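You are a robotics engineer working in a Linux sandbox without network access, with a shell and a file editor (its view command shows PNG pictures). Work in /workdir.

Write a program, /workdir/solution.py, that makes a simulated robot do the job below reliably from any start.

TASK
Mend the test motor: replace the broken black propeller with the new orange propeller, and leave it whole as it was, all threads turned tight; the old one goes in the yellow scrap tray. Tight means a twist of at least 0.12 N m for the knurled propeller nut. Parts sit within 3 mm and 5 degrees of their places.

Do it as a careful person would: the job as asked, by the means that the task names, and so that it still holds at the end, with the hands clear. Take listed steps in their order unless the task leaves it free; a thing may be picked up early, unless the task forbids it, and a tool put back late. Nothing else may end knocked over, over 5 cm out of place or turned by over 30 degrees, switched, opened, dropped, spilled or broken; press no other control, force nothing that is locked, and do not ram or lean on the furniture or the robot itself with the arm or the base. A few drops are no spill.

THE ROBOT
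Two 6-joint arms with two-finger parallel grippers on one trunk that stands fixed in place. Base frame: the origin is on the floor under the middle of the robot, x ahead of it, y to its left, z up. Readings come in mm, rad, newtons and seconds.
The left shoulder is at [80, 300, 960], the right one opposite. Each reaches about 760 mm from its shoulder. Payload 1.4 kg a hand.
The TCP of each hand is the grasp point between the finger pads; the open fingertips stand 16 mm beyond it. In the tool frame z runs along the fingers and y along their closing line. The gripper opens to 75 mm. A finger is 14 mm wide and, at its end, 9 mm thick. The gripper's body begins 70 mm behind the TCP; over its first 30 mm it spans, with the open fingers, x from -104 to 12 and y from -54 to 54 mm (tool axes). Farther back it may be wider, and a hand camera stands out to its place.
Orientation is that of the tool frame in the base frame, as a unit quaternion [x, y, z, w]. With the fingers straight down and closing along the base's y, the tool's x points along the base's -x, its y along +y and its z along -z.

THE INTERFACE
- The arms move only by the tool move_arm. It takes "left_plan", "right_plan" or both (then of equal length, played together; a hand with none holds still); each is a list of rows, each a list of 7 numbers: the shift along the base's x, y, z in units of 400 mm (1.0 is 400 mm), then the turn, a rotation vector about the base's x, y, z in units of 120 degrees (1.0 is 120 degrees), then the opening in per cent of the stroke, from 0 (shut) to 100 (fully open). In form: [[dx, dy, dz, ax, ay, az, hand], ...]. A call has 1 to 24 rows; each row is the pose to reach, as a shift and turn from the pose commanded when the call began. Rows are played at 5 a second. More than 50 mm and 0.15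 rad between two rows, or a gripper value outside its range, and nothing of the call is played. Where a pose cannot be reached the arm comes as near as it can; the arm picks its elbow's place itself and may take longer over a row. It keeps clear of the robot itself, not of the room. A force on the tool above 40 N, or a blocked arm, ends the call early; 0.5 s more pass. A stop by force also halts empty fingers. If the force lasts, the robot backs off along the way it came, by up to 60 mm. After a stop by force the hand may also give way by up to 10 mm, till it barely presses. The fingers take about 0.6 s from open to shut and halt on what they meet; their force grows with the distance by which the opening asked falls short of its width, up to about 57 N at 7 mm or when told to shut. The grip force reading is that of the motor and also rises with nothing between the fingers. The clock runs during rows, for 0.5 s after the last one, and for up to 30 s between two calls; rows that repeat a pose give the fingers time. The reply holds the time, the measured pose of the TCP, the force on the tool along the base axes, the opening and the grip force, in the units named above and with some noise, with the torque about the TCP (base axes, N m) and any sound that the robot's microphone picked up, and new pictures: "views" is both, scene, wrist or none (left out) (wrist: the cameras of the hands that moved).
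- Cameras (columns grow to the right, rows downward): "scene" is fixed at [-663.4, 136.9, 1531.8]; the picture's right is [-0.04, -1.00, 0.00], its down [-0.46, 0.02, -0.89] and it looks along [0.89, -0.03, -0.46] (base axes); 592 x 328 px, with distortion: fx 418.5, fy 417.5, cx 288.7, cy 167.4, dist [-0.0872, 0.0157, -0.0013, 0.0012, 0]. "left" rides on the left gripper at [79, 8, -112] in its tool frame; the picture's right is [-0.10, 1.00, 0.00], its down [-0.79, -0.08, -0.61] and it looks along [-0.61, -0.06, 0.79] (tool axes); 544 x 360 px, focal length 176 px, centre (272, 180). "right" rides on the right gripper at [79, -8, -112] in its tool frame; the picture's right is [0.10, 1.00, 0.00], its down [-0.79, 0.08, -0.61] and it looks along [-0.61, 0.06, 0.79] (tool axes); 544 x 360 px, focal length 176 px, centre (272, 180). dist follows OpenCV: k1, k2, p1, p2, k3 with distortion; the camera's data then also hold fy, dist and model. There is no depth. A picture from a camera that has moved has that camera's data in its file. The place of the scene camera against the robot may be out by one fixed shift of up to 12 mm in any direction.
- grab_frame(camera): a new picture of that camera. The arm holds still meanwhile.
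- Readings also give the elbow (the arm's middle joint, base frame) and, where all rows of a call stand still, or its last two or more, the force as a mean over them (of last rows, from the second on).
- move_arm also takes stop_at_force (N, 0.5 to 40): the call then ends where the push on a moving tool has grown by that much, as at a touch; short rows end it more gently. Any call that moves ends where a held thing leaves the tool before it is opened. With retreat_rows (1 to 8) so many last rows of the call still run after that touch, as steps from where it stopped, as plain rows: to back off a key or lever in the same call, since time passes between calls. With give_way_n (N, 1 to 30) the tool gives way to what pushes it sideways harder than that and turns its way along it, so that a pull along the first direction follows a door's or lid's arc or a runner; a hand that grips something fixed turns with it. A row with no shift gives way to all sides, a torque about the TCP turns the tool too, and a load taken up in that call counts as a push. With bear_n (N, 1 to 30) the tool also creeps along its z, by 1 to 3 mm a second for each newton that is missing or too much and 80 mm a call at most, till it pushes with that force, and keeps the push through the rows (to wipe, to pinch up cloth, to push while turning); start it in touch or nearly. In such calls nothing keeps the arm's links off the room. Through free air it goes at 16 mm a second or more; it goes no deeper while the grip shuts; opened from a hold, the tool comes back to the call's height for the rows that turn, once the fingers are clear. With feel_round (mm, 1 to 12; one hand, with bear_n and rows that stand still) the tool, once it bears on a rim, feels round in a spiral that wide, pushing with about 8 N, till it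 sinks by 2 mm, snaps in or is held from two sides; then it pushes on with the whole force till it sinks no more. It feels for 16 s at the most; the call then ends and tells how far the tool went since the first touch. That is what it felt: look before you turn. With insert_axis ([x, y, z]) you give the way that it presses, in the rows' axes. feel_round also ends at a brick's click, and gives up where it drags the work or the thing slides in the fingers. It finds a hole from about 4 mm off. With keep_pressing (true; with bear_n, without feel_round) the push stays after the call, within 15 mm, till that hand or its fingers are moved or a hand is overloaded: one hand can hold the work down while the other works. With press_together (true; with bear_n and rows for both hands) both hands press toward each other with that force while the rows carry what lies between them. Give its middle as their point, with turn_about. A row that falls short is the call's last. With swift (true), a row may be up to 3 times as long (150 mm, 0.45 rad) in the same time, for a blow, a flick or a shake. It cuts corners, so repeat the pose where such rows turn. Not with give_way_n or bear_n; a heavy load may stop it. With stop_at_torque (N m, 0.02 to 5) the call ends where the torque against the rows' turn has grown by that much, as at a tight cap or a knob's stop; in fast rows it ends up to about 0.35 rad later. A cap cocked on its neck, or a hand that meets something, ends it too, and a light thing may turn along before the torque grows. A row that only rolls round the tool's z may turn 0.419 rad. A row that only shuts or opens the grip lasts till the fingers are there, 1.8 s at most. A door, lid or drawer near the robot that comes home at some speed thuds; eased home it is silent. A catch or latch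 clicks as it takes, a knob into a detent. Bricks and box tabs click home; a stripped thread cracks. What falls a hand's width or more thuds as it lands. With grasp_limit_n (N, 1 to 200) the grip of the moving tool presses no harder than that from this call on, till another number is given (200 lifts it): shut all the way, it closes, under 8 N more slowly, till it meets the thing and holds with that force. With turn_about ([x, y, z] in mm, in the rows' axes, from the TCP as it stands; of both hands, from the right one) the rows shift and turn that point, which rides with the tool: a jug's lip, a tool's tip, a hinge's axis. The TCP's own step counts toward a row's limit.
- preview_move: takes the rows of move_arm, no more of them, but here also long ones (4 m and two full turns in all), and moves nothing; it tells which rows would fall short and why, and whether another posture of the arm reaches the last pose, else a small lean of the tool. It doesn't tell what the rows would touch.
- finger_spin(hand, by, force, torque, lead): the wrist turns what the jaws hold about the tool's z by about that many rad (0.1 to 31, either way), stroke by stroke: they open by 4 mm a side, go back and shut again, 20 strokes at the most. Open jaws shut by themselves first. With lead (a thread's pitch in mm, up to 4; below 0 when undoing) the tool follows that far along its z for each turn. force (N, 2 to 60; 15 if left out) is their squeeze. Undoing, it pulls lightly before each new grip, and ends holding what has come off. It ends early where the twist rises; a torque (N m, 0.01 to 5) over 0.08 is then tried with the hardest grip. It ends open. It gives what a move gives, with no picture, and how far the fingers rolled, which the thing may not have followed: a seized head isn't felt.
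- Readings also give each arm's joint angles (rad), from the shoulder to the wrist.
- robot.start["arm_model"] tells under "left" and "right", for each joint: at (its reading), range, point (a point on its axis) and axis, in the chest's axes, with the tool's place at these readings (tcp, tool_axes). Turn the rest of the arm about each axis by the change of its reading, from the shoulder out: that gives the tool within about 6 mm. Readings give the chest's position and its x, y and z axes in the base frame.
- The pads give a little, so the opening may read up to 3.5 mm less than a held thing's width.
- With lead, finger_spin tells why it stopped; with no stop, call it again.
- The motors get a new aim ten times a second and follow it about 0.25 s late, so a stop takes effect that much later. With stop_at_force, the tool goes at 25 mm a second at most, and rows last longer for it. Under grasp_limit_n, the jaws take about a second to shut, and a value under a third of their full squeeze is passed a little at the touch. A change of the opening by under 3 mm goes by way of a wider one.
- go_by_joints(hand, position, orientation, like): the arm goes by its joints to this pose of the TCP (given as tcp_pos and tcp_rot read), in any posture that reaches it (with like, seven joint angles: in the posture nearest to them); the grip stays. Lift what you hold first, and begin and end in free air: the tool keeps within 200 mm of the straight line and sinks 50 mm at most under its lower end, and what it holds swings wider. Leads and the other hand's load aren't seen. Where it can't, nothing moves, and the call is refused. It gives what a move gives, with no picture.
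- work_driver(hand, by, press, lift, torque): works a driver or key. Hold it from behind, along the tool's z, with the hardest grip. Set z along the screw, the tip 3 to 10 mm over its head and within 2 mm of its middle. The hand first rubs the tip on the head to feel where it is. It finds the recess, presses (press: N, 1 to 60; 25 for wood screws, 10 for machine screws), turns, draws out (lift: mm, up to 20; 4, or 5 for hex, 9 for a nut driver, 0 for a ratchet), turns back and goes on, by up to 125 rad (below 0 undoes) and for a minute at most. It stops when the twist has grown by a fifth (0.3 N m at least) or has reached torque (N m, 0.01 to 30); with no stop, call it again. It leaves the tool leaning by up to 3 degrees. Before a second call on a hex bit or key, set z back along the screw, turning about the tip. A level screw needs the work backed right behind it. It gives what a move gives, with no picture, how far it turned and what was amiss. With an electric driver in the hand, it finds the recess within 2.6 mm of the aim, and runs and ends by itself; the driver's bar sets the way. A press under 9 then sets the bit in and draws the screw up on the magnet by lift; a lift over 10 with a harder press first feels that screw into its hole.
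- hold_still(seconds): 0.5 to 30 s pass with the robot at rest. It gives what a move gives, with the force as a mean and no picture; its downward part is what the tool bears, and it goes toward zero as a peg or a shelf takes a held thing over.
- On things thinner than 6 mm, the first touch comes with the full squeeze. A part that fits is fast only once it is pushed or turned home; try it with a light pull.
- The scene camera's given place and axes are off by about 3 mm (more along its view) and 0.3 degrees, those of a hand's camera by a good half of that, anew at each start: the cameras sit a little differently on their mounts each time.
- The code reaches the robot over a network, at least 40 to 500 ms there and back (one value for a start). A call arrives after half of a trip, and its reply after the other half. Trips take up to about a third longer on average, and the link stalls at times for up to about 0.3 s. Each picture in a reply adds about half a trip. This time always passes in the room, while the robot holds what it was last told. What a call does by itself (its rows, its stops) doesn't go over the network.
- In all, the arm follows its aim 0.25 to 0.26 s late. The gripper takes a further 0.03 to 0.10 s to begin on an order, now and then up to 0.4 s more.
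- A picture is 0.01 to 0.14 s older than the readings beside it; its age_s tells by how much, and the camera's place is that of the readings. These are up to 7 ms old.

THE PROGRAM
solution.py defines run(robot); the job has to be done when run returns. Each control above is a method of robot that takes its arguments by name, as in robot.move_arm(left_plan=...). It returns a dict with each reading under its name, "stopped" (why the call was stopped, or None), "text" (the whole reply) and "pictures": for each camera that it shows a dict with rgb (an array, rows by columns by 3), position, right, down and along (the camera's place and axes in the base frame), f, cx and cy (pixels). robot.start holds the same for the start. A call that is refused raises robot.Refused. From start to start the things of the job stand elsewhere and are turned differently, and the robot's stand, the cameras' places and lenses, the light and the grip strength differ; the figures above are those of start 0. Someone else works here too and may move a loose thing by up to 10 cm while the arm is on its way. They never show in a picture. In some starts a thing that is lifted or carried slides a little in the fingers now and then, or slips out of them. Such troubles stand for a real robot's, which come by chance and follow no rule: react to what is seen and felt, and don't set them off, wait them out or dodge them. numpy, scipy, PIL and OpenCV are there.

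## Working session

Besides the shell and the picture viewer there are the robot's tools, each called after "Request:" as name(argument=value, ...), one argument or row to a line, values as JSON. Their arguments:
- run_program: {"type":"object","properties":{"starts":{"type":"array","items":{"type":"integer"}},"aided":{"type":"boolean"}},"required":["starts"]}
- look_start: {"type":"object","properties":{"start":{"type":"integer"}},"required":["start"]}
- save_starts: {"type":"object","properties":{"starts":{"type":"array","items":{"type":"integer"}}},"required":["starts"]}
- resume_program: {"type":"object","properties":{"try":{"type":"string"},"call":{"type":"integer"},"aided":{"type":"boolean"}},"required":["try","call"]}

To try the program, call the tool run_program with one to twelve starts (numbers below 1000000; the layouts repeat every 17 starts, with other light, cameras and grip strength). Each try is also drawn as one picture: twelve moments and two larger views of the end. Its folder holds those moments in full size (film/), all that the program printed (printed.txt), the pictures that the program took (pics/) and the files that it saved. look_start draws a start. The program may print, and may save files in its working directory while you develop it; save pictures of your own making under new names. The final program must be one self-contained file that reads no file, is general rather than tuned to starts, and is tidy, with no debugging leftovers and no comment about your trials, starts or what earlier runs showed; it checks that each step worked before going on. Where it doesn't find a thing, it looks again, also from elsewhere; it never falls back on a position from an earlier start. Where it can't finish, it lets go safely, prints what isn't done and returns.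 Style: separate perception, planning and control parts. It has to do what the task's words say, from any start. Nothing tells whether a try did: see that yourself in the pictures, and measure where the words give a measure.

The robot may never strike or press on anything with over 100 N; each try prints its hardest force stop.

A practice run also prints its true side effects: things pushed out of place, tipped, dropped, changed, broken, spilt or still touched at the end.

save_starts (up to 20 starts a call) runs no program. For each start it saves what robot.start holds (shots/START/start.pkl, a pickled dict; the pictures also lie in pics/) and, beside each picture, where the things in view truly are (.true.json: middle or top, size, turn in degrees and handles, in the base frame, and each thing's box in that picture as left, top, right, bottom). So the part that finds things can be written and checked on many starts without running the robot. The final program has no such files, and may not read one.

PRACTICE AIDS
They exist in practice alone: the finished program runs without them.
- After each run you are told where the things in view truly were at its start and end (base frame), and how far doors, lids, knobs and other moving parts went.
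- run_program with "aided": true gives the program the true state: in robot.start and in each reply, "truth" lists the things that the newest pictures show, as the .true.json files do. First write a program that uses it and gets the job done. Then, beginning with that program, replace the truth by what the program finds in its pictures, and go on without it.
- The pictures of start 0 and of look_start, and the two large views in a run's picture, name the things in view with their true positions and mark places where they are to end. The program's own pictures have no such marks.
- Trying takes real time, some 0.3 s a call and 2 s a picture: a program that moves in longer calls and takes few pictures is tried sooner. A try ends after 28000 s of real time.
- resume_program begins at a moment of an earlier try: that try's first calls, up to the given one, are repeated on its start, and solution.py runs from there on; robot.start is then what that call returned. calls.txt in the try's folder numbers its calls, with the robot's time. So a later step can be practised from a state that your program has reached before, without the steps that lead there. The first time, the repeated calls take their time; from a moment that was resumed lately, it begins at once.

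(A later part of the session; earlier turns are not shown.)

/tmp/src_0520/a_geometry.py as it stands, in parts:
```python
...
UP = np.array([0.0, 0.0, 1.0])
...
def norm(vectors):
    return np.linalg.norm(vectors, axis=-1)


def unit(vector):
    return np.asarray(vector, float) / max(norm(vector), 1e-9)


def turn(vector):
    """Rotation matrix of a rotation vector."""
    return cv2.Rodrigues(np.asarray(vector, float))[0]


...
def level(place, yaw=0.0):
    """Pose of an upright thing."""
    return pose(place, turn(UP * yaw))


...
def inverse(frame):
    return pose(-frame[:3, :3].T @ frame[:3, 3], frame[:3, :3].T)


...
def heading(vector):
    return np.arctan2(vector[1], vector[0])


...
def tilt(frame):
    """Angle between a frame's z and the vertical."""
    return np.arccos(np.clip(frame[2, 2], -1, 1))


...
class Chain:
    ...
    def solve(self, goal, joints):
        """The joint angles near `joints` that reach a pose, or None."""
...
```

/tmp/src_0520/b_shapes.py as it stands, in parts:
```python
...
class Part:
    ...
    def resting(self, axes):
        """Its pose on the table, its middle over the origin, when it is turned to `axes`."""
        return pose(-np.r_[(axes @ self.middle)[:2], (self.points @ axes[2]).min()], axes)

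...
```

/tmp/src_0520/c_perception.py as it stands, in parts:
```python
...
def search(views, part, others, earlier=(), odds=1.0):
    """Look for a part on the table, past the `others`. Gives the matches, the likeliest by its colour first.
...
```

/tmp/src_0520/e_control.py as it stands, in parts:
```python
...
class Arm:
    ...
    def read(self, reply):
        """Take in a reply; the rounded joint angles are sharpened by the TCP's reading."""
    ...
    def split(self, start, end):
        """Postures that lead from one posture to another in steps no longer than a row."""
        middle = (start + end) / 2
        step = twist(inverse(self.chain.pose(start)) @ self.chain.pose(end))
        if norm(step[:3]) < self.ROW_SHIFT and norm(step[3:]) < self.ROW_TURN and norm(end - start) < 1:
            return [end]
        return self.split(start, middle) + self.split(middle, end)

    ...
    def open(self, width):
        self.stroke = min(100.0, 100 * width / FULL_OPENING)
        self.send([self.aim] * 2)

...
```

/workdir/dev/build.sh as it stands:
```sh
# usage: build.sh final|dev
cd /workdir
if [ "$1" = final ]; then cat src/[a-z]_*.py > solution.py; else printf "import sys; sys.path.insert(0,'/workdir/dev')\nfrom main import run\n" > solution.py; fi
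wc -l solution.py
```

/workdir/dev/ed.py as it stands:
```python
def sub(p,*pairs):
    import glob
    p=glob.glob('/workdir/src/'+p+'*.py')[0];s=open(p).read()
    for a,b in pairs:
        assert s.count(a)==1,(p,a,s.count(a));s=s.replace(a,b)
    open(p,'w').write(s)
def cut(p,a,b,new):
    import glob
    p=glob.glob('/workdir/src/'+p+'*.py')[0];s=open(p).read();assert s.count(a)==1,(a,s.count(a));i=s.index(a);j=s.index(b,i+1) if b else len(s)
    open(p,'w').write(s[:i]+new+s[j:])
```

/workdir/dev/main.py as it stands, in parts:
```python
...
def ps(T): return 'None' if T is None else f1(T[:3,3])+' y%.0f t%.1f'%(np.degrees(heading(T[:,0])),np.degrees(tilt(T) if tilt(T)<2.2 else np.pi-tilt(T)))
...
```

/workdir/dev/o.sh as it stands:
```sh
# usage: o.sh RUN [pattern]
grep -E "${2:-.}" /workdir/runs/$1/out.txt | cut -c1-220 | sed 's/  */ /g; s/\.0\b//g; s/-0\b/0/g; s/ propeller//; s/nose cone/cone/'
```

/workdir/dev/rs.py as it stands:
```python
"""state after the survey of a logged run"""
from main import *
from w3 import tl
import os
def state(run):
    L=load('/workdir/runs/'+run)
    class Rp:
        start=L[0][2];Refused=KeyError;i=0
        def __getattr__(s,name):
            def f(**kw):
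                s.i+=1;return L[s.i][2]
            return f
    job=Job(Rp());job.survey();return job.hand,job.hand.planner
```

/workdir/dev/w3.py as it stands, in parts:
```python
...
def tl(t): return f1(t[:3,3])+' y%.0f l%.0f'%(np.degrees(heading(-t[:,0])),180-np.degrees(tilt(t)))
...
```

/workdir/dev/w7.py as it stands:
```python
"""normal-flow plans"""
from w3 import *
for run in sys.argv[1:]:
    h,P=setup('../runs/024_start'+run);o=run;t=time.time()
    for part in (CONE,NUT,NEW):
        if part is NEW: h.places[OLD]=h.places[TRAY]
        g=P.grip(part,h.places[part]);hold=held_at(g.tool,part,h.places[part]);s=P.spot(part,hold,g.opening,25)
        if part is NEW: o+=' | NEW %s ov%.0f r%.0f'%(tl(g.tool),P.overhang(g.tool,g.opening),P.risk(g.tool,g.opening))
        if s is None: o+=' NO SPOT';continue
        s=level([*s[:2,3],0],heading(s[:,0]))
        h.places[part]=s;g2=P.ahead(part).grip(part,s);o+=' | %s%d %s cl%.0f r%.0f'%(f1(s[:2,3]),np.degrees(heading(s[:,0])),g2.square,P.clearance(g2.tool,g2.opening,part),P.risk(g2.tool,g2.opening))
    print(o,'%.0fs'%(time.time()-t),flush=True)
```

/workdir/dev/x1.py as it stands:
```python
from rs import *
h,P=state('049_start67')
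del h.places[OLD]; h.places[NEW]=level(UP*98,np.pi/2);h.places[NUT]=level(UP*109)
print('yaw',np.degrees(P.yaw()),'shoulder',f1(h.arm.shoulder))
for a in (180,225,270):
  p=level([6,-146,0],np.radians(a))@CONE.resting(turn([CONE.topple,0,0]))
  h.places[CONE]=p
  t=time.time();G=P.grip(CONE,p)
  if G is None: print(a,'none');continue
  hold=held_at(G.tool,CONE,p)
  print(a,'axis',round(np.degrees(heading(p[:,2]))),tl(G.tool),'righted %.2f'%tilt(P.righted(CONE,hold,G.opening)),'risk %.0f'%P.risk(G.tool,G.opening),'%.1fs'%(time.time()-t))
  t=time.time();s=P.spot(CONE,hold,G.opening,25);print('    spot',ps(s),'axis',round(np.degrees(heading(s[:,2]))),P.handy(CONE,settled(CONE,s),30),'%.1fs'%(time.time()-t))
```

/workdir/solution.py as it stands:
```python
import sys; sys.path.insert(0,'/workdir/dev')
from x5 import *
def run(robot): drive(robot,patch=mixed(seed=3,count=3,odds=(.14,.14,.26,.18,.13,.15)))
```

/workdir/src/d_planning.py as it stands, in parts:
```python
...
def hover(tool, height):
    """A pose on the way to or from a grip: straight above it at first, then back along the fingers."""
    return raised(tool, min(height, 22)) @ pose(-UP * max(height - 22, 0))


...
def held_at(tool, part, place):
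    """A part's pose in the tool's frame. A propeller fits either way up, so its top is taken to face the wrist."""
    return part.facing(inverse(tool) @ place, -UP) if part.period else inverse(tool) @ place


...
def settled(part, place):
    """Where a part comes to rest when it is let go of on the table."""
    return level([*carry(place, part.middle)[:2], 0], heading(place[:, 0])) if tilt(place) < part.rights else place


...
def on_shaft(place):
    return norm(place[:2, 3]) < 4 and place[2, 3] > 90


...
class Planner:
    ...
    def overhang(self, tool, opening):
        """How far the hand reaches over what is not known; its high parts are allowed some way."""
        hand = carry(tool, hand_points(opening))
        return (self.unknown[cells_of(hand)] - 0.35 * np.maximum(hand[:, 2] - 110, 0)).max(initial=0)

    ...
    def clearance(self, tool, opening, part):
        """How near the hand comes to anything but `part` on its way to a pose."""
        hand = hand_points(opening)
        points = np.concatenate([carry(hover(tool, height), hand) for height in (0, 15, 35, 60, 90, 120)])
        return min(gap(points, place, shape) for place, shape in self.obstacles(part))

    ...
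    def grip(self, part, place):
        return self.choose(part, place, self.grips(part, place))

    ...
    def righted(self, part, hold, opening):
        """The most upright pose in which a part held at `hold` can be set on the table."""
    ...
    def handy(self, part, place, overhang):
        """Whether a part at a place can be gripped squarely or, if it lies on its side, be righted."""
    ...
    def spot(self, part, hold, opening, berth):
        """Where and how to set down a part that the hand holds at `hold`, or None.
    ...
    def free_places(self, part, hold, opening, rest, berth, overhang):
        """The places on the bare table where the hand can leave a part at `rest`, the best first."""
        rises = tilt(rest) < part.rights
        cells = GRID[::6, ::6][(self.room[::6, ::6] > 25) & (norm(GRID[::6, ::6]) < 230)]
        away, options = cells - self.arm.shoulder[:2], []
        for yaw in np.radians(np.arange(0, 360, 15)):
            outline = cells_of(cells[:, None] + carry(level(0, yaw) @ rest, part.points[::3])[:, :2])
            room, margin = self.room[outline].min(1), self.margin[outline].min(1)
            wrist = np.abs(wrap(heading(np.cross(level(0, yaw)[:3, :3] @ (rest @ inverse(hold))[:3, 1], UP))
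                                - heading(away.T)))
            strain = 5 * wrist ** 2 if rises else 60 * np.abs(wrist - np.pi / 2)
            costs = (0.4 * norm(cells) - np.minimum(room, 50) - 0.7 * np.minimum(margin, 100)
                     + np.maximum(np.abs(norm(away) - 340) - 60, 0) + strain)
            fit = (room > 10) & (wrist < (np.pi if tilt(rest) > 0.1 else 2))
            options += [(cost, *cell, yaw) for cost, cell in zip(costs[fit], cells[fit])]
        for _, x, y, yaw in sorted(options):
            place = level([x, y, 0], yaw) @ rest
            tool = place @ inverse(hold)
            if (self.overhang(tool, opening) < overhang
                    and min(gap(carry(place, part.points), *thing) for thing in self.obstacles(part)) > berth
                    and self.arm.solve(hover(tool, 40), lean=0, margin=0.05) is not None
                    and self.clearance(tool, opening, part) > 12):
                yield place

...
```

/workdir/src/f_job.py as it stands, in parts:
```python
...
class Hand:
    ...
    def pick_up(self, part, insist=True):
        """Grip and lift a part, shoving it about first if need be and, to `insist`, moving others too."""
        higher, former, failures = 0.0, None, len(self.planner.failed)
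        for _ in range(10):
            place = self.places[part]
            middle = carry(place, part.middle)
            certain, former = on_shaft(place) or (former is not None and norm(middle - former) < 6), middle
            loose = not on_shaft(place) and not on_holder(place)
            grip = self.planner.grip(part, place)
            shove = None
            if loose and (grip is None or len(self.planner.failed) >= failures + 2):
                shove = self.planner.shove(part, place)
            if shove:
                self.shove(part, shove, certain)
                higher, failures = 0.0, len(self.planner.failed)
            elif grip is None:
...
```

```bash
cd /workdir; for s in 58 69; do echo == $s; sh dev/o.sh 049_start$s "DROP|Mishap|FOUND|shove|spot|FAILED|Error|Trace|END|STEP" | cut -c1-130| grep -v "^Mishap: slip" | tail -70; done
```

```text
== 58
 0 0 STEP 0 find the motor, the tray and the new
 15 42 FOUND orange [82.6 -120 27.2] y80 t1.7 TRUE [83 -121 25.5] y-99 t0 1 4 views 1.00
 15 42 FOUND scrap tray [49.8 209 1.1] y0 t1.2 1 4 views 0.99
 15 42 STEP 1 take off the cone
 30 83 spot cone [-28 -148 0.4] y-75 t0
 41 108 STEP 2 take off the nut
 167 424 spot nut [-88 104 0] y75 t0
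 168 436 DROP nut [-17.7 27 166.8] y110 t0.8
 205 582 FOUND nut [-114 200.1 8] y-96 t88 TRUE [-108 198 5] y-94 t90 12 6 views 0.88
 205 582 STEP 3 put the old in the tray
Mishap: the black cannot be got hold of.
 408 993 FOUND black [0 0 98] y-8 t0 TRUE [9 -1 97.5] y171 t0 1 2 views 0.00
 442 1073 STEP 4 fit the new
 457 1109 spot orange [152 -16 0] y90 t0
 458 1117 DROP orange [74.9 -118.6 159.4] y80 t2.4
 470 1146 FOUND orange [2.6 -110.9 2] y66 t6.3 TRUE [3 -111 1.5] y-114 t6 1 2 views 0.97
 483 1188 spot orange [-100 -4 0] y90 t0
 523 1268 STEP 5 put the nut on and tighten it
 538 1300 spot nut [38 -196 11.5] y90 t90.1
 555 1358 FOUND nut [37 -192.4 10.6] y-90 t89.1 TRUE [32 -192 5] y90 t90 1 2 views 0.90
 568 1392 spot nut [-49.1 -208.8 5.3] y-105 t29.8
 584 1439 FOUND nut [-44.1 -208.6 0.2] y-3 t2 TRUE [-46 -208 0] y42 t180 1 2 views 0.86
 616 1516 spot nut [8 -196 0] y-15 t0
Mishap: the nut's thread does not catch.
 644 1592 spot nut [-100 -33.6 14.6] y51 t110
 661 1648 FOUND nut [-102.5 -34.9 11.4] y0 t89.4 TRUE [-102 -29 5] y178 t90 1 2 views 0.87
 675 1684 spot nut [-100 -7.8 6.7] y0 t39
 691 1725 FOUND nut [-95 -7.5 0.1] y-2 t0.2 TRUE [-95 -8 0] y145 t0 1 2 views 1.00
 898 2178 STEP 6 put the cone back
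 917 2220 DROP cone [-49.4 -141.9 21.7] y-77 t0.4
 930 2249 FOUND cone [-22.2 -196 20.3] y-82 t107.6 TRUE [-43 -199 -6] y144 t109 1 2 views 0.88
 944 2282 spot cone [-58.8 -215.2 22.2] y-165 t108.9
 960 2346 FOUND cone [-58.4 -215 20.2] y-164 t106.8 TRUE [-64 -193 -6] y62 t109 1 2 views 1.00
 974 2381 spot cone [-19.8 -130.4 5.7] y150 t20.6
 990 2422 FOUND cone [-18.5 -130.8 0.5] y-10 t2 TRUE [-19 -130 0] y-103 t0 1 2 views 1.00
1097 2628 END
== 69
 0 0 STEP 0 find the motor, the tray and the new
 15 39 FOUND orange [138.3 -87 28] y76 t1.7 TRUE [138 -87 25.5] y-104 t0 1 4 views 1.00
 15 39 FOUND scrap tray [49.5 208.2 2.4] y0 t0.9 1 4 views 1.00
 15 39 STEP 1 take off the cone
 28 77 spot cone [-4 -136 0.4] y30 t0
 39 99 STEP 2 take off the nut
 181 423 spot nut [20 -184 0] y-30 t0
 193 455 STEP 3 put the old in the tray
 225 521 STEP 4 fit the new
 239 552 spot orange [-76 -100 0] y90 t0
 239 552 DROP orange [130.5 -85.7 68.1] y75 t1.5
 259 613 FOUND nut [20.8 -184.2 2.4] y0 t0.5 TRUE [21 -183 0] y-65 t0 3 4 views 1.00
 259 613 FOUND orange [84.3 -83.3 3] y85 t0.9 TRUE [84 -82 0.5] y-95 t0 4 2 views 0.97
 267 646 FOUND orange [95.3 -4.9 1.8] y85 t2.7 TRUE [96 -5 0.5] y-95 t0 1 2 views 0.95
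 282 685 spot orange [-88 -76 0] y90 t0
 329 781 STEP 5 put the nut on and tighten it
 349 819 DROP nut [20.1 -179.5 164.5] y-34 t0.2
 360 840 FOUND nut [20.4 -180.6 2.5] y1 t1.6 TRUE [21 -180 0] y-62 t0 1 2 views 0.88
Mishap: the arm was stopped (stopped in row 11 (right hand): the held thing left the tool; the commanded pose is now the measured 
 383 896 FOUND nut [18.2 -183.2 2.8] y0 t0.8 TRUE [18 -182 0] y-68 t0 1 2 views 0.84
 604 1326 STEP 6 put the cone back
 621 1366 DROP cone [0.5 -133.3 163.4] y29 t0.3
 632 1387 FOUND cone [63.6 -47.4 20.9] y4 t108.2 TRUE [64 -68 -6] y180 t109 1 2 views 1.00
 773 1719 spot nut [-4 -136 0] y-75 t0
 801 1789 spot orange [8 -184 0] y0 t0
 827 1843 spot cone [-70.2 -134.9 10] y150 t36.7
 845 1887 FOUND cone [-75.6 -143.7 0.1] y-3 t1.4 TRUE [-76 -143 0] y-11 t0 1 2 views 1.00
1122 2450 END
```

```bash
cd /workdir/dev; sed -i 's/(180,225,270)/(180,)/' x1.py; (timeout 200 python -u x1.py > x1.out 2>&1 &); cd ..; sh dev/o.sh 049_start58 "." | awk '$1>=36 && $1<=60' | head -12; echo ...; sh dev/o.sh 049_start58 "." | awk '$1>=150 && $1<=425' | cut -c1-150 | head -70
```

```text
 41 108 sees cone [-27.2 -147.5 0] y-76 t0.2 TRUE [-27 -147 0] y-165 t0
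 41 108 STEP 2 take off the nut
 52 134 screw 3.20 M 0.06 lag -13 z 130.4 op 21.9 [0.8, 1.7, 1.1]
...
 153 390 screw 3.20 M 0.04 lag -8 z 135.3 op 22.5 [0.9, 0.4, 0.2]
 163 416 screw 3.20 M 0.01 lag -2 z 135.1 op 22.6 [1.9, 1, 0.3]
 167 424 hold [0 0.2 18.9] d [0.1 0.1 0 0 0 0] at [0.4 1.2 166.9] y121 t0.8 TRUE [0 1 166] y-81 t1
 167 424 spot nut [-88 104 0] y75 t0
 168 436 DROP nut [-17.7 27 166.8] y110 t0.8
 195 532 (no stand)
 205 582 FOUND nut [-114 200.1 8] y-96 t88 TRUE [-108 198 5] y-94 t90 12 6 views 0.88
 205 582 STEP 3 put the old in the tray
 209 598 MISSES black [0 0 98] y90 t0 TRUE [9 -1 97.5] y170 t0
 212 603 MISSES black [0 0 98] y90 t0 TRUE [9 -1 97.5] y170 t0
 222 618 settle False 9
 230 639 MISSES black [0 0 98] y90 t0 TRUE [9 -1 97.5] y171 t0
 233 643 MISSES black [0 0 98] y90 t0 TRUE [9 -1 97.5] y171 t0
 242 658 settle False 8
 250 678 MISSES black [0 0 98] y90 t0 TRUE [9 -1 97.5] y170 t0
 253 683 MISSES black [0 0 98] y90 t0 TRUE [9 -1 97.5] y170 t0
 261 696 settle False 7
 269 716 MISSES black [0 0 98] y90 t0 TRUE [9 -1 97.5] y170 t0
 272 721 MISSES black [0 0 98] y90 t0 TRUE [9 -1 97.5] y170 t0
 280 734 settle False 7
 288 755 MISSES black [0 0 98] y90 t0 TRUE [9 -1 97.5] y170 t0
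 291 759 MISSES black [0 0 98] y90 t0 TRUE [9 -1 97.5] y170 t0
 301 774 settle False 9
 308 794 MISSES black [0 0 98] y90 t0 TRUE [9 -1 97.5] y170 t0
 311 799 MISSES black [0 0 98] y90 t0 TRUE [9 -1 97.5] y170 t0
 319 812 settle False 7
 326 831 MISSES black [0 0 98] y90 t0 TRUE [9 -1 97.5] y170 t0
 329 836 MISSES black [0 0 98] y90 t0 TRUE [9 -1 97.5] y170 t0
 340 853 settle False 10
 347 872 MISSES black [0 0 98] y90 t0 TRUE [9 -1 97.5] y171 t0
 350 877 MISSES black [0 0 98] y90 t0 TRUE [9 -1 97.5] y171 t0
 359 890 settle False 8
 366 910 MISSES black [0 0 98] y90 t0 TRUE [10 -1 97.5] y171 t0
 369 914 MISSES black [0 0 98] y90 t0 TRUE [10 -1 97.5] y171 t0
 379 930 settle False 9
 386 949 MISSES black [0 0 98] y90 t0 TRUE [9 -1 97.5] y171 t0
 389 954 MISSES black [0 0 98] y90 t0 TRUE [9 -1 97.5] y171 t0
 396 965 settle False 6
 408 993 FOUND black [0 0 98] y-8 t0 TRUE [9 -1 97.5] y171 t0 1 2 views 0.00
 413 1013 sees black [0 0 98] y-8 t0 TRUE [9 -1 97.5] y171 t0
 416 1018 sees black [0 0 98] y-8 t0 TRUE [9 -1 97.5] y171 t0
```

```bash
cd /workdir; for r in runs/04[2-9]_*; do [ -f $r/out.txt ] && sh dev/o.sh $(basename $r) "(MISSES|sees) (black|orange) propeller \[ *-?0.0 +-?0.0 +98" | awk -v r=$(basename $r) '{s=s" "substr($3,1,1) substr($4,1,1)} END{if(s~/M/)print r,s}'; done | head -30; cat dev/x1.out; grep -n "def find_on_shaft" -A22 src/c_perception.py
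```

```text
044_start28  Mb Mb Mb Mb Mb Mb Mb Mb Mb Mb Mb Mb Mb Mb Mb Mb Mb Mb Mb Mb sb sb
044_start30  Mb Mb
045_start47  Mb sb
049_start58  Mb Mb Mb Mb Mb Mb Mb Mb Mb Mb Mb Mb Mb Mb Mb Mb Mb Mb Mb Mb sb sb
388:def find_on_shaft(views, part):
389-    """A part on the shaft, however it is turned."""
390-    doubt = spread(1, 1, 2, 0.01, 0.01, 0.15)
391-    guesses = product((part.seat, part.seat + 5), part.yaws(np.radians(15)))
392-    matches = [views[-1].fit(level(UP * height, yaw), part.shape, doubt, reaches=(8, 5, 3, 2))
393-               for height, yaw in guesses]
394-    place = max(matches, key=lambda match: match.count).pose
395-    return best([confirm(views, part, place @ level(0, yaw)) for yaw in (0, np.pi)])
396-
397-
398-def search(views, part, others, earlier=(), odds=1.0):
399-    """Look for a part on the table, past the `others`. Gives the matches, the likeliest by its colour first.
400-
401-    What looks like it but already shows in the `earlier` views is something else.
402-    `odds` tells for each cell how likely the part is to lie there.
403-    """
404-    views, guesses = [view.without(others) for view in views], []
405-    heights = (0, HOLDER_HEIGHT) if part in (OLD, NEW) else (0,)
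406-    for height in heights:
407-        for place in likely_places(views, part, height, earlier, odds):
408-            ranked = [(overlap(views, part, guess), guess) for guess in ways_to_lie(views, part, place)]
409-            guesses += sorted(ranked, key=lambda option: -option[0])[:3]
410-    guesses.sort(key=lambda option: -option[0])
```

```bash
cd /workdir/dev; python - <<'E'
from ed import *
sub('f',("""            certain, former = on_shaft(place) or (former is not None and norm(middle - former) < 6), middle
""","""            certain = (on_shaft(place) and not part.period) or (former is not None and norm(middle - former) < 6)
            former = middle
"""))
E
sleep 45; cat x1.out
```

```text
yaw 18.911432542409568 shoulder [-390.0 -133.6 179.1]
180 axis 90 [6.0 -156.4 29.0] y-90 l0 righted 1.28 risk 1 1.4s
```

```bash
cd /workdir; cat src/e_control.py
```

```text
# =============================================================================
# Control
# =============================================================================

class Trouble(Exception):
    """A step of the job could not be done."""


class Stopped(Trouble):
    """The arm has not got to the end of its way."""


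class Arm:
    """Moves one arm in the calibrated frame, making up for the friction of its joints.

    A joint comes to rest short of its aim by `band` on the side it came from, and
    off by a slowly changing `bias`; both are learned from the moves in free air.
    """

    STIFFNESS = np.array([80, 80, 80, 10, 10, 10.0])
    BACKLASH = np.array([0.002, 0, 0, 0, 0, 0])
    LEAST_BEND = 0.48
    ROW_SHIFT, ROW_TURN, MOST_ROWS = 48.0, 0.145, 24

    def __init__(self, robot, side):
        self.robot, self.side = robot, side
        self.chain = Chain(robot.start, side)
        picture = robot.start["pictures"][side]
        given = inverse(self.chain.pose(self.chain.home)) @ camera_pose(picture)
        self.mount = measure_mount(picture, given, side, robot.start[side + "_opening"])
        self.calibration = Calibration(self.chain, self.mount)
        self.aim, self.bias, self.lean = self.chain.home, np.zeros(6), np.zeros(6)
        self.motors, self.slack = self.chain.home, np.zeros(6)
        self.band = np.array([6, 12, 11, 7, 6, 7]) * 1e-3
        self.wrist_stop = np.inf
        self.stroke, self.sounds = 100.0, ""
        self.read(robot.start)

    # ---- readings

    def read(self, reply):
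        """Take in a reply; the rounded joint angles are sharpened by the TCP's reading."""
        self.reply = reply
        self.sounds += str(reply.get("heard", ""))
        motors = np.array(reply[self.side + "_joint angles"])[Chain.JOINTS]
        tool, jacobian = self.chain.motion(motors)
        shift, miss = jacobian[:3], reply[self.side + "_tcp_pos"] - tool[:3, 3]
        motors += shift.T @ np.linalg.solve(shift @ shift.T + 200 ** 2 * np.eye(3), miss)
        self.slack = np.clip(self.slack + motors - self.motors, -self.BACKLASH, self.BACKLASH)
        self.motors = motors

    @property
    def joints(self):
        return self.motors - self.slack

    @property
    def tool(self):
        return self.calibration.tool(self.joints)

    @property
    def opening(self):
        return self.reply[self.side + "_opening"]

    @property
    def twist(self):
        """The torque that the tool bears about the vertical, in N m."""
        return self.reply[self.side + "_moment"][2]

    @property
    def shoulder(self):
        return carry(self.calibration.base, self.chain.points[0])

    @property
    def aside(self):
        """A pose at the robot's side, out of the other arm's way."""
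        shift = [-100, 100 if self.side == "left" else -100, 60]
        return self.calibration.trunk @ pose(shift) @ self.chain.pose(self.chain.home)

    def outward(self, place):
        """The level direction from the shoulder to a place."""
        return unit((np.asarray(place) - self.shoulder) * [1, 1, 0])

    def leaned(self, tool, angle):
        """A tool pose with the fingers swung away from the shoulder."""
        return pose(tool[:3, 3], turn(np.cross(self.outward(tool[:3, 3]), UP) * angle) @ tool[:3, :3])

    @property
    def limits(self):
        """The range of each joint's readings. A joint that reads too low meets its upper stop sooner."""
        limits = self.chain.limits
        lower, upper = (limits - 1.5 * self.calibration.offsets[:, None]).T
        upper[3] = min(upper[3], self.wrist_stop)
        return np.maximum(lower, limits[:, 0]), np.minimum(upper, limits[:, 1])

    def margin(self, joints):
        """How far the joints are from their stops; an elbow that is nearly straight counts as at its stop."""
        lower, upper = self.limits
        return min((joints - lower).min(), (upper - joints).min(), 0.3 * (joints[2] - self.LEAST_BEND) + 0.02)

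    def solve(self, goal, near=None, lean=0.9, margin=0.025):
        """The joint readings for a pose, leaned by as little as it takes and `lean` at most, or None."""
        near, angle = self.chain.home if near is None else near, 0.0
        while angle <= lean:
            joints = self.calibration.joints(self.leaned(goal, angle), near)
            lack = 0.2 if joints is None else margin - self.margin(joints)
            if lack <= 0:
                return joints
            angle += np.clip(0.4 * lack, 0.003, 0.08)
            near = near if joints is None or lack > 1 else joints
        return None

    def posture(self, goal, near=None):
        """Like `solve`, for a pose that has to be reached; if no lean helps, a joint may stay a little short."""
        joints = self.solve(goal, near)
        if joints is not None:
            return joints
        joints = self.solve(goal, near, margin=-0.15)
        if joints is None or joints[2] < self.LEAST_BEND - 0.03:
            raise Trouble("a pose is out of reach")
        lower, upper = self.limits
        return np.clip(joints, lower + 0.02, upper - 0.02)

    # ---- commands

    def split(self, start, end):
        """Postures that lead from one posture to another in steps no longer than a row."""
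        middle = (start + end) / 2
        step = twist(inverse(self.chain.pose(start)) @ self.chain.pose(end))
        if norm(step[:3]) < self.ROW_SHIFT and norm(step[3:]) < self.ROW_TURN and norm(end - start) < 1:
            return [end]
        return self.split(start, middle) + self.split(middle, end)

    def send(self, aims, **options):
        """Play a list of joint aims, in as many rows and calls as they need."""
        postures = [self.aim]
        for aim in aims:
            postures += self.split(postures[-1], np.clip(aim, *(self.chain.limits + [0.005, -0.005]).T))
        frames = [self.chain.pose(joints) for joints in postures]
        for first in range(0, len(frames) - 1, self.MOST_ROWS):
            origin, *batch = frames[first:first + self.MOST_ROWS + 1]
            rows = [[*(frame - origin)[:3, 3] / 400,
                     *rotvec(frame[:3, :3] @ origin[:3, :3].T) / np.radians(120), self.stroke]
                    for frame in batch]
            try:
                self.read(self.robot.move_arm(**{self.side + "_plan": np.array(rows).tolist()}, **options))
            except self.robot.Refused as refusal:
                raise Trouble(f"a move was refused ({refusal})") from None
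            self.aim = postures[first + len(batch)]
            if self.reply["stopped"]:
                self.aim, self.lean = self.joints + self.bias, np.zeros(6)
                raise Stopped(f"the arm was stopped ({self.reply['stopped']})")

    def follow(self, path, free=True, load=np.zeros(6), **options):
        """Pass through a list of joint readings; `load` is a joint torque to add on top."""
        aims, last = [], self.joints
        for joints in path:
            moving = np.abs(joints - last) > 0.0007
            self.lean = np.where(moving, np.sign(joints - last), self.lean)
            last = np.where(moving, joints, last)
            aims.append(joints + self.bias + self.band * self.lean + load / self.STIFFNESS)
        before = self.joints
        self.send(aims + aims[-1:], **options)
        swept = np.ptp([before, *path], axis=0) > 0.01
        self.slack = np.where(swept, self.BACKLASH * self.lean, self.slack)
        if free:
            self.learn(before, path[-1])

    def learn(self, start, goal):
        """Draw conclusions from how far short of its goal a move through free air has ended."""
        short = goal - self.joints
        if self.joints[3] > 1.25 and short[3] > 0.05 and np.abs(short[:3]).max() < 0.04:
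            self.wrist_stop = self.joints[3]
            self.relax()
        elif norm((self.chain.pose(goal) - self.chain.pose(self.joints))[:3, 3]) > 22:
            self.relax()
            raise Stopped("the hand has run into something")
        else:
            short, moved = np.clip(short, -0.015, 0.015), np.abs(self.joints - start) > 0.003
            self.bias = self.bias + 0.35 * short
            self.band = np.clip(self.band + 0.15 * moved * short * self.lean, 0.002, 0.025)

    def trace(self, course, count):
        """Joint readings along a course, a function from 0..1 to poses, easing in and out."""
        shares = np.arange(1, count + 1) / count
        if count > 2:
            shares = np.r_[shares[0] / 2, shares[:-1], 1 - shares[0] / 3, 1]
        path = [self.joints]
        for share in shares:
            path.append(self.posture(course(share), path[-1]))
        return path[1:]

    def move(self, goal, step=25.0, **options):
        """Go straight to a pose, by `step` a row."""
        start = self.tool
        count = int(max(norm((goal - start)[:3, 3]) / step, angle_between(start, goal) / 0.13)) + 1
        self.follow(self.trace(lambda share: between(start, goal, share), count), **options)

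    def screw(self, start, angle, rise, **options):
        """From the pose `start`, turn about the shaft while rising. Gives the pose aimed at."""
        def course(share):
            return level(UP * rise * share, angle * share) @ start
        self.follow(self.trace(course, int(abs(angle) / 0.13) + 1), **options)
        return course(1)

    def swing(self, joints, pace=0.1):
        """Go to a posture by the joints."""
        start = self.joints
        count = int(np.max(np.abs(joints - start) * [1, 1, 1, 0.7, 0.7, 0.7]) / pace) + 1
        shares = np.r_[0.4, np.arange(1, count), count - 0.3, count] / count
        self.follow([start + share * (joints - start) for share in shares])

    def settle(self, goal, point=(0, 0, 0), across=0.5, along=1.2, askew=0.02, tries=25):
        """Bring a point that rides with the tool to where it is at `goal`, with the lightest joints that can."""
        axes = self.calibration.tool(self.posture(goal, self.joints))[:3, :3]
        limits, bias = np.array([across, across, along, askew, askew, askew]), self.bias
        for _ in range(tries):
            if np.abs(self.bias - bias).max() > 0.025:
                self.bias = bias
                self.relax()
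                break
            tool = self.tool
            miss = np.r_[carry(goal, point) - carry(tool, point), rotvec(axes @ tool[:3, :3].T)] / limits
            if max(norm(miss[:2]), abs(miss[2]), norm(miss[3:])) < 1 and not self.lean[1]:
                return True
            slopes = self.calibration.slopes(self.joints)[:, :6]
            slopes[:3] += np.cross(slopes[3:].T, carry(tool, point)).T
            slopes /= limits[:, None]
            for movers in ([3, 4, 5], [0, 3, 4, 5], [2, 3, 4, 5], [0, 2, 3, 4, 5], [0, 1, 2, 3, 4, 5]):
                joints = self.joints.copy()
                joints[movers] += np.linalg.lstsq(slopes[:, movers], miss, rcond=None)[0]
                if norm(miss - slopes @ (joints - self.joints)) < 0.8 and self.margin(joints) > 0.01:
                    break
            self.lean = np.zeros(6)
            self.follow([joints])
        return False

    def torques(self, force=(0, 0, 0), moment=(0, 0, 0)):
        """The joint torques with which the tool exerts a force (N) and a moment (N m)."""
        jacobian = self.chain.motion(self.joints + self.calibration.offsets)[1]
        axes = self.calibration.base[:3, :3].T
        return jacobian[:3].T @ axes @ force / 1000 + jacobian[3:].T @ axes @ moment

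    def heard(self, sound):
        """Whether a sound was picked up since the last asking."""
        sounds, self.sounds = self.sounds, ""
        return sound in sounds

    def relax(self):
        """Stop pushing on anything."""
        self.lean = np.zeros(6)
        self.follow([self.joints], free=False)

    def regain(self):
        """Rows count from the commanded pose, which is unsure after a stop. Set it anew, in free air."""
        tool = self.chain.pose(self.joints)
        with suppress(self.robot.Refused):
            self.read(self.robot.go_by_joints(hand=self.side, position=tool[:3, 3].tolist(),
                                              orientation=Rotation.from_matrix(tool[:3, :3]).as_quat().tolist(),
                                              like=np.insert(self.joints, 2, 0).tolist()))
            self.aim, self.bias, self.lean = self.joints, np.zeros(6), np.zeros(6)

    def open(self, width):
        self.stroke = min(100.0, 100 * width / FULL_OPENING)
        self.send([self.aim] * 2)

    def shut(self, force):
        self.stroke = 0.0
        self.send([self.aim] * 2, grasp_limit_n=force)

    def snapshot(self):
        """A picture from the hand, once it is at rest."""
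        for _ in range(4):
            before = self.joints
            self.send([self.aim], views="wrist")
            if np.abs(self.joints - before).max() < 0.008:
                break
        view = View(self.reply["pictures"][self.side], self.tool @ self.mount)
        view.hide_hand(self.tool, self.side, self.opening)
        return view
```

```bash
cd /workdir/dev; cat x1.out; pkill -f x1.py; cat > x3.py <<'E'
from rs import *
h,P=state('049_start67')
del h.places[OLD]; h.places[NEW]=level(UP*98,np.pi/2);h.places[NUT]=level(UP*109)
p=level([6,-146,0],np.pi)@CONE.resting(turn([CONE.topple,0,0]));h.places[CONE]=p
G=P.grip(CONE,p);hold=held_at(G.tool,CONE,p);part=CONE
rest = P.righted(part, hold, G.opening)
rest = part.resting(turn(unit(np.cross(UP, rest[:3, 2])) * (max(part.topple, tilt(rest)) - tilt(rest)))@ rest[:3, :3])
t=time.time()
print([(int(s[0,3]),int(s[1,3]),round(np.degrees(heading(s[:,2])))) for s in islice(P.free_places(CONE,hold,G.opening,rest,25,15),60)],time.time()-t)
for a in (-120,-90,-60):
  s=level([-16,-156,0],np.radians(a+90))@CONE.resting(turn([CONE.topple,0,0]))
  s=level([-16,-156,0],np.radians(a)-heading(rest[:,2]))@rest;tool=s@inverse(hold)
  print(a,tl(tool),P.overhang(tool,G.opening),h.arm.solve(hover(tool,40),lean=0,margin=.05),P.clearance(tool,G.opening,CONE))
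E
timeout 100 python -u x3.py
```

```text
yaw 18.911432542409568 shoulder [-390.0 -133.6 179.1]
180 axis 90 [6.0 -156.4 29.0] y-90 l0 righted 1.28 risk 1 1.4s
[(-16, -155, 90), (-4, -155, 90), (-28, -155, 90), (7, -155, 90), (-40, -155, 90), (-4, -167, 90), (-28, -143, 90), (-16, -167, 90), (-28, -167, 90), (7, -167, 90), (-16, -143, 90), (-4, -143, 90), (-40, -143, 90), (7, -143, 90), (-40, -167, 90), (-21, -155, 75), (1, -155, 105), (-9, -155, 75), (-33, -155, 75), (-10, -155, 105), (-52, -155, 90), (-22, -155, 105), (-9, -167, 75), (-21, -167, 75), (2, -155, 75), (2, -167, 75), (-33, -167, 75), (7, -179, 90), (-40, -179, 90), (-10, -143, 105), (-28, -179, 90), (-34, -155, 105), (-4, -179, 90), (-52, -143, 90), (1, -143, 105), (-16, -179, 90), (13, -155, 105), (1, -167, 105), (-10, -167, 105), (19, -143, 90), (-33, -143, 75), (-52, -167, 90), (13, -143, 105), (-22, -167, 105), (-45, -155, 75), (-21, -143, 75), (13, -167, 105), (-9, -143, 75), (19, -155, 90), (2, -179, 75), (-64, -155, 90), (-45, -167, 75), (2, -143, 75), (-34, -167, 105), (-9, -179, 75), (-33, -179, 75), (-64, -143, 90), (-21, -179, 75), (-52, -179, 90), (-45, -179, 75)] 5.864928483963013
-120 [-10.8 -147.0 29.0] y60 l0 0.0 [ 0.08  0.65  1.65  0.83  1.57 -0.95] -3.2242697696932225
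-90 [-16.0 -145.6 29.0] y90 l0 0.0 [ 0.1   0.57  1.8   0.77  1.57 -1.45] -3.224269769696832
-60 [-21.2 -147.0 29.0] y120 l0 0.0 None -3.224262475552081
```

```bash
cd /workdir/dev; python - <<'E'
from ed import *
sub('d',("""        cells = GRID[::6, ::6][(self.room[::6, ::6] > 25) & (norm(GRID[::6, ::6]) < 230)]
""","""        some = np.s_[::6, ::6] if rises else np.s_[::14, ::14]
        cells = GRID[some][(self.room[some] > 25) & (norm(GRID[some]) < 230)]
"""))
E
cat >> x3.py <<'E'
for i,s in enumerate(islice(P.free_places(CONE,hold,G.opening,rest,25,15),60)):
    if not 45<np.degrees(heading(s[:,2]))<135: print(i,int(s[0,3]),int(s[1,3]),round(np.degrees(heading(s[:,2]))),P.handy(CONE,s,20),P.handy(CONE,s,30),flush=True)
E
timeout 100 python -u x3.py
```

```text
[(-8, -167, 90), (-36, -167, 90), (-36, -139, 90), (-8, -139, 90), (-13, -167, 75), (-2, -167, 105), (-2, -139, 105), (-41, -167, 75), (-30, -167, 105), (19, -139, 90), (-13, -139, 75), (-41, -139, 75), (19, -167, 90), (-64, -139, 90), (-64, -167, 90), (-17, -165, 60), (25, -139, 105), (1, -165, 120), (-26, -165, 120), (-36, -195, 90), (-45, -165, 60), (14, -167, 75), (-8, -195, 90), (-13, -195, 75), (-69, -167, 75), (25, -167, 105), (-64, -195, 90), (-58, -167, 105), (-69, -139, 75), (19, -195, 90), (6, -162, 135), (29, -137, 120), (-86, -111, 105), (14, -195, 75), (10, -165, 60), (-92, -111, 90), (-92, -139, 90), (-58, -195, 105), (-54, -165, 120), (29, -165, 120), (-86, -139, 105), (-92, -83, 90), (-92, -167, 90), (-91, -128, -90), (34, -134, 135), (-92, -55, 90), (10, -193, 60), (-82, -137, 120), (-92, -195, 90), (-69, -184, -75), (-86, -167, 105), (-91, 67, -90), (34, -162, 135), (29, -193, 120), (-91, -156, -90), (-21, -190, 135), (6, -190, 135), (37, -129, 150), (-91, 95, -90), (42, -167, 75)] 8.777224063873291
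-120 [-10.8 -147.0 29.0] y60 l0 0.0 [ 0.08  0.65  1.65  0.83  1.57 -0.95] -3.2242697696932225
-90 [-16.0 -145.6 29.0] y90 l0 0.0 [ 0.1   0.57  1.8   0.77  1.57 -1.45] -3.224269769696832
-60 [-21.2 -147.0 29.0] y120 l0 0.0 None -3.224262475552081
43 -91 -128 -90 False False
49 -69 -184 -75 False False
51 -91 67 -90 False False
54 -91 -156 -90 True True
57 37 -129 150 False False
58 -91 95 -90 False False
```

```bash
cd /workdir/dev; grep -n "def unit" -A3 ../src/a_geometry.py; grep -n "def norm" -A3 ../src/a_geometry.py; python - <<'E'
from ed import *
sub('d',("""            strain = 5 * wrist ** 2 if rises else 60 * np.abs(wrist - np.pi / 2)
""","""            facing_motor = np.maximum(-cells @ (level(0, yaw) @ rest)[:2, 2], 0) / np.maximum(norm(cells), 1)
            strain = 5 * wrist ** 2 if rises else 60 * np.abs(wrist - np.pi / 2) + 40 * facing_motor
"""))
E
cat > x4.py <<'E'
from rs import *
for run in sys.argv[1:]:
  h,P=state(run)
  del h.places[OLD]; h.places[NEW]=level(UP*98,np.pi/2);h.places[NUT]=level(UP*109)
  p=level([6,-146,0],np.pi)@CONE.resting(turn([CONE.topple,0,0]));h.places[CONE]=p
  G=P.grip(CONE,p)
  if G is None: print(run,'no grip');continue
  hold=held_at(G.tool,CONE,p)
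  t=time.time();s=P.spot(CONE,hold,G.opening,25);print(run,'spot',ps(s),'axis',round(np.degrees(heading(s[:,2]))),P.handy(CONE,settled(CONE,s),30),'%.1fs'%(time.time()-t),flush=True)
E
timeout 170 python -u x4.py 049_start67 049_start58 > x4a.out & timeout 170 python -u x4.py 049_start62 049_start69 > x4b.out; wait; cat x4a.out x4b.out
```

```text
31:def unit(vector):
32-    return np.asarray(vector, float) / max(norm(vector), 1e-9)
33-
34-
27:def norm(vectors):
28-    return np.linalg.norm(vectors, axis=-1)
29-
30-
049_start67 spot [-92.0 -156.1 22.2] y-0 t108.9 axis -90 True 46.8s
049_start58 spot [-92.0 -156.1 22.2] y-0 t108.9 axis -90 True 43.4s
049_start62 spot [-92.0 -156.1 22.2] y-0 t108.9 axis -90 True 53.7s
049_start69 spot [-92.0 -156.1 22.2] y-0 t108.9 axis -90 True 46.3s
```

```bash
cd /workdir; for r in runs/04[4589]_*; do [ -f $r/out.txt ] && sh dev/o.sh $(basename $r) "DROP +black|FOUND +black|took +black" | awk -v r=$(basename $r) '{s=s" | "$1" "$3" "$5" "$6" "$7" "$9" "$10} END{if(s~/DROP/)print r,s}'; done | cut -c1-330; cat runs/049_start59/printed.txt | tail; sed -n 270,282p runs/049_start59/calls.txt | cut -c1-200
```

```text
044_start32  | 199 took [0.3 0.4 117] t0.4 square | 208 DROP [16.3 207.1 34.8] t1.7  | 246 FOUND [17.2 203.6 2.4] t3.1 TRUE
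045_start32  | 215 took [0.3 0 118.3] t0.5 square | 223 DROP [18.5 207.1 39.4] t2.2  | 236 FOUND [18.2 207.1 4.2] t0.4 TRUE
045_start42  | 193 took [0.1 0.4 117.1] t0.3 square | 199 DROP [17.2 206.7 106.5] t27.8  | 211 FOUND [18.3 203.6 7.1] t3.8 TRUE
048_start49  | 198 took [0.7 0.4 117.3] t0.6 square | 204 DROP [39.6 210 88.6] t5  | 220 FOUND [33.6 204.4 6.4] t0.2 TRUE
048_start55  | 190 took [0 0.1 117.3] t0.2 square | 200 DROP [59.6 208 45] t0.3  | 213 FOUND [59.2 210.4 5.6] t1 TRUE
048_start57  | 192 took [0.2 0.1 117.3] t0.1 square | 197 DROP [61.2 94.4 165.6] t0.9  | 210 FOUND [13.5 74.2 9.1] t83.5 TRUE | 228 FOUND [28.6 93.7 2] t1.9 TRUE | 239 took [27 94.1 21] t0.9 square
049_start59  | 194 took [0.1 0.3 117.7] t0.2 square | 200 DROP [20.3 207.5 145.2] t30  | 214 FOUND [25.5 224.8 25.9] t84 TRUE | 254 FOUND [26.9 225.8 4.5] t2.2 TRUE | 264 took [18.8 226.1 27.3] t32.4 askew
049_start60  | 202 took [0.3 0.3 118.7] t0.2 square | 212 DROP [60.4 209 45.7] t1  | 225 FOUND [58.4 210.2 6.1] t2.4 TRUE | 236 took [60.9 208.3 27.6] t0.5 square
049_start61  | 191 took [0.1 0.1 120.1] t0 square | 199 DROP [20.5 209.6 80.7] t25.7  | 211 FOUND [28.2 182.2 15.1] t3.1 TRUE
049_start63  | 201 took [0.2 0.2 118.2] t0.5 square | 210 DROP [82 208.8 51.7] t0.3  | 223 FOUND [80.7 210.8 4.9] t18.4 TRUE | 232 FOUND [61.9 187.4 1.8] t3.9 TRUE | 245 took [61.7 186.5 27] t0.5 square
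049_start64  | 203 took [0.2 0.3 117.1] t0.9 square | 211 DROP [17.6 206.4 89.4] t32.1  | 224 FOUND [21.9 209.8 1.3] t4 TRUE | 235 took [16 207 25.6] t36.2 askew
049_start67  | 194 took [0.1 0.6 116.3] t0.3 square | 199 DROP [5.4 26.3 160] t3.4  | 214 FOUND [-130.4 139.1 0.6] t8 TRUE | 225 took [-129.3 139.4 19.7] t16.3 askew
049_start68  | 197 took [0.1 0.6 116.8] t0.3 square | 203 DROP [61.3 208.1 85.5] t1.3  | 216 FOUND [60.6 206.9 3.6] t3.3 TRUE | 227 took [59.6 206.5 24.5] t0.8 square
270 597.1 s move_arm
271 598.0 s move_arm
272 601.9 s move_arm
273 602.7 s move_arm
274 607.4 s move_arm
275 609.5 s move_arm
276 610.5 s move_arm
277 611.7 s move_arm
278 614.1 s move_arm
279 614.9 s move_arm
280 621.8 s move_arm
281 625.4 s move_arm
282 627.6 s move_arm
```

```bash
cd /workdir; sh dev/build.sh final; awk 'length>120{print FILENAME": "FNR}' solution.py; python -m pyflakes solution.py 2>&1 | head; python - <<'E'
import ast,re
s=open('/workdir/solution.py').read()
t=ast.parse(s)
names=[]
for n in ast.walk(t):
    if isinstance(n,(ast.FunctionDef,ast.ClassDef)): names.append(n.name)
    if isinstance(n,ast.Assign):
        for x in n.targets:
            for y in ast.walk(x):
                if isinstance(y,ast.Name): names.append(y.id)
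                if isinstance(y,ast.Attribute): names.append(y.attr)
    if isinstance(n,(ast.Import,ast.ImportFrom)): names+= [a.asname or a.name for a in n.names]
print('once only:',[n for n in set(names) if len(re.findall(r'\b%s\b'%re.escape(n),s))<2])
print([l for l in s.split('\n') if re.search(r'open\(.*["\']|pickle|truth|trial|start \d',l)])
E
cd dev; (timeout 100 python -u w7.py 17 23 > /tmp/a.out 2>&1 & timeout 100 python -u w7.py 29 31 > /tmp/b.out 2>&1; wait); cat /tmp/a.out /tmp/b.out
```

```text
2137 solution.py
python3.13: No module named pyflakes
once only: []
[]
17 | [116.0 56.0]29 True cl15 r0 | [68.0 104.0]135 True cl13 r0 | NEW [136.1 -76.0 40.5] y-78 l23 ov19 r8 | [-100.0 -124.0]-90 True cl63 r6 15s
23 | [80.0 104.0]45 True cl14 r0 | [-40.0 -112.0]14 True cl15 r0 | NEW [37.1 -125.1 40.8] y-123 l18 ov0 r0 | [152.0 -64.0]-105 True cl14 r13 8s
29 | [92.0 92.0]29 True cl19 r0 | [104.0 8.0]45 True cl15 r6 | NEW [41.2 -79.9 40.8] y-64 l18 ov0 r0 | [-100.0 -100.0]-90 True cl44 r7 7s
31 | [-4.0 -136.0]29 True cl15 r0 | [-64.0 -172.0]-135 True cl19 r0 | NEW [186.6 -85.0 40.8] y-85 l18 ov6 r2 | [-4.0 -208.0]14 True cl17 r0 20s
```

```bash
cd /workdir; cat src/a_geometry.py | head -60; diff dev/final_b.py solution.py | grep -c '^[<>]'
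```

```text
"""Mend the test motor: swap its broken black propeller for the orange one.

Lengths are in mm and angles in rad. Once the motor stand has been found, all
places are given in its frame: the origin lies on the table under the shaft,
x points away from the label and z up.
"""
from collections import namedtuple
from contextlib import suppress
from copy import copy
from dataclasses import dataclass
from functools import cached_property, lru_cache
from itertools import islice, product

import cv2
import numpy as np
from scipy.linalg import block_diag
from scipy.spatial.transform import Rotation

# =============================================================================
# Geometry
# =============================================================================

UP = np.array([0.0, 0.0, 1.0])
FINGERS_DOWN = np.diag([-1.0, 1.0, -1.0])


def norm(vectors):
    return np.linalg.norm(vectors, axis=-1)


def unit(vector):
    return np.asarray(vector, float) / max(norm(vector), 1e-9)


def turn(vector):
    """Rotation matrix of a rotation vector."""
    return cv2.Rodrigues(np.asarray(vector, float))[0]


def rotvec(matrix):
    return cv2.Rodrigues(np.asarray(matrix, float))[0][:, 0]


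def pose(place=(0, 0, 0), axes=np.eye(3)):
    frame = np.zeros((4, 4))
    frame[:3, :3], frame[:3, 3], frame[3, 3] = axes, place, 1
    return frame


def level(place, yaw=0.0):
    """Pose of an upright thing."""
    return pose(place, turn(UP * yaw))


def grasp(place, yaw):
    """Pose of the tool with the fingers straight down and the hand's bulk toward `yaw`."""
    return pose(place, turn(UP * yaw) @ FINGERS_DOWN)


def inverse(frame):
205
```

```bash
cd /workdir; cp solution.py dev/final_c.py; rm -rf /tmp/src_0643; cp -r src /tmp/src_0643; pgrep -fa "python" | grep -v pgrep | head
```

```text
(no output)
```

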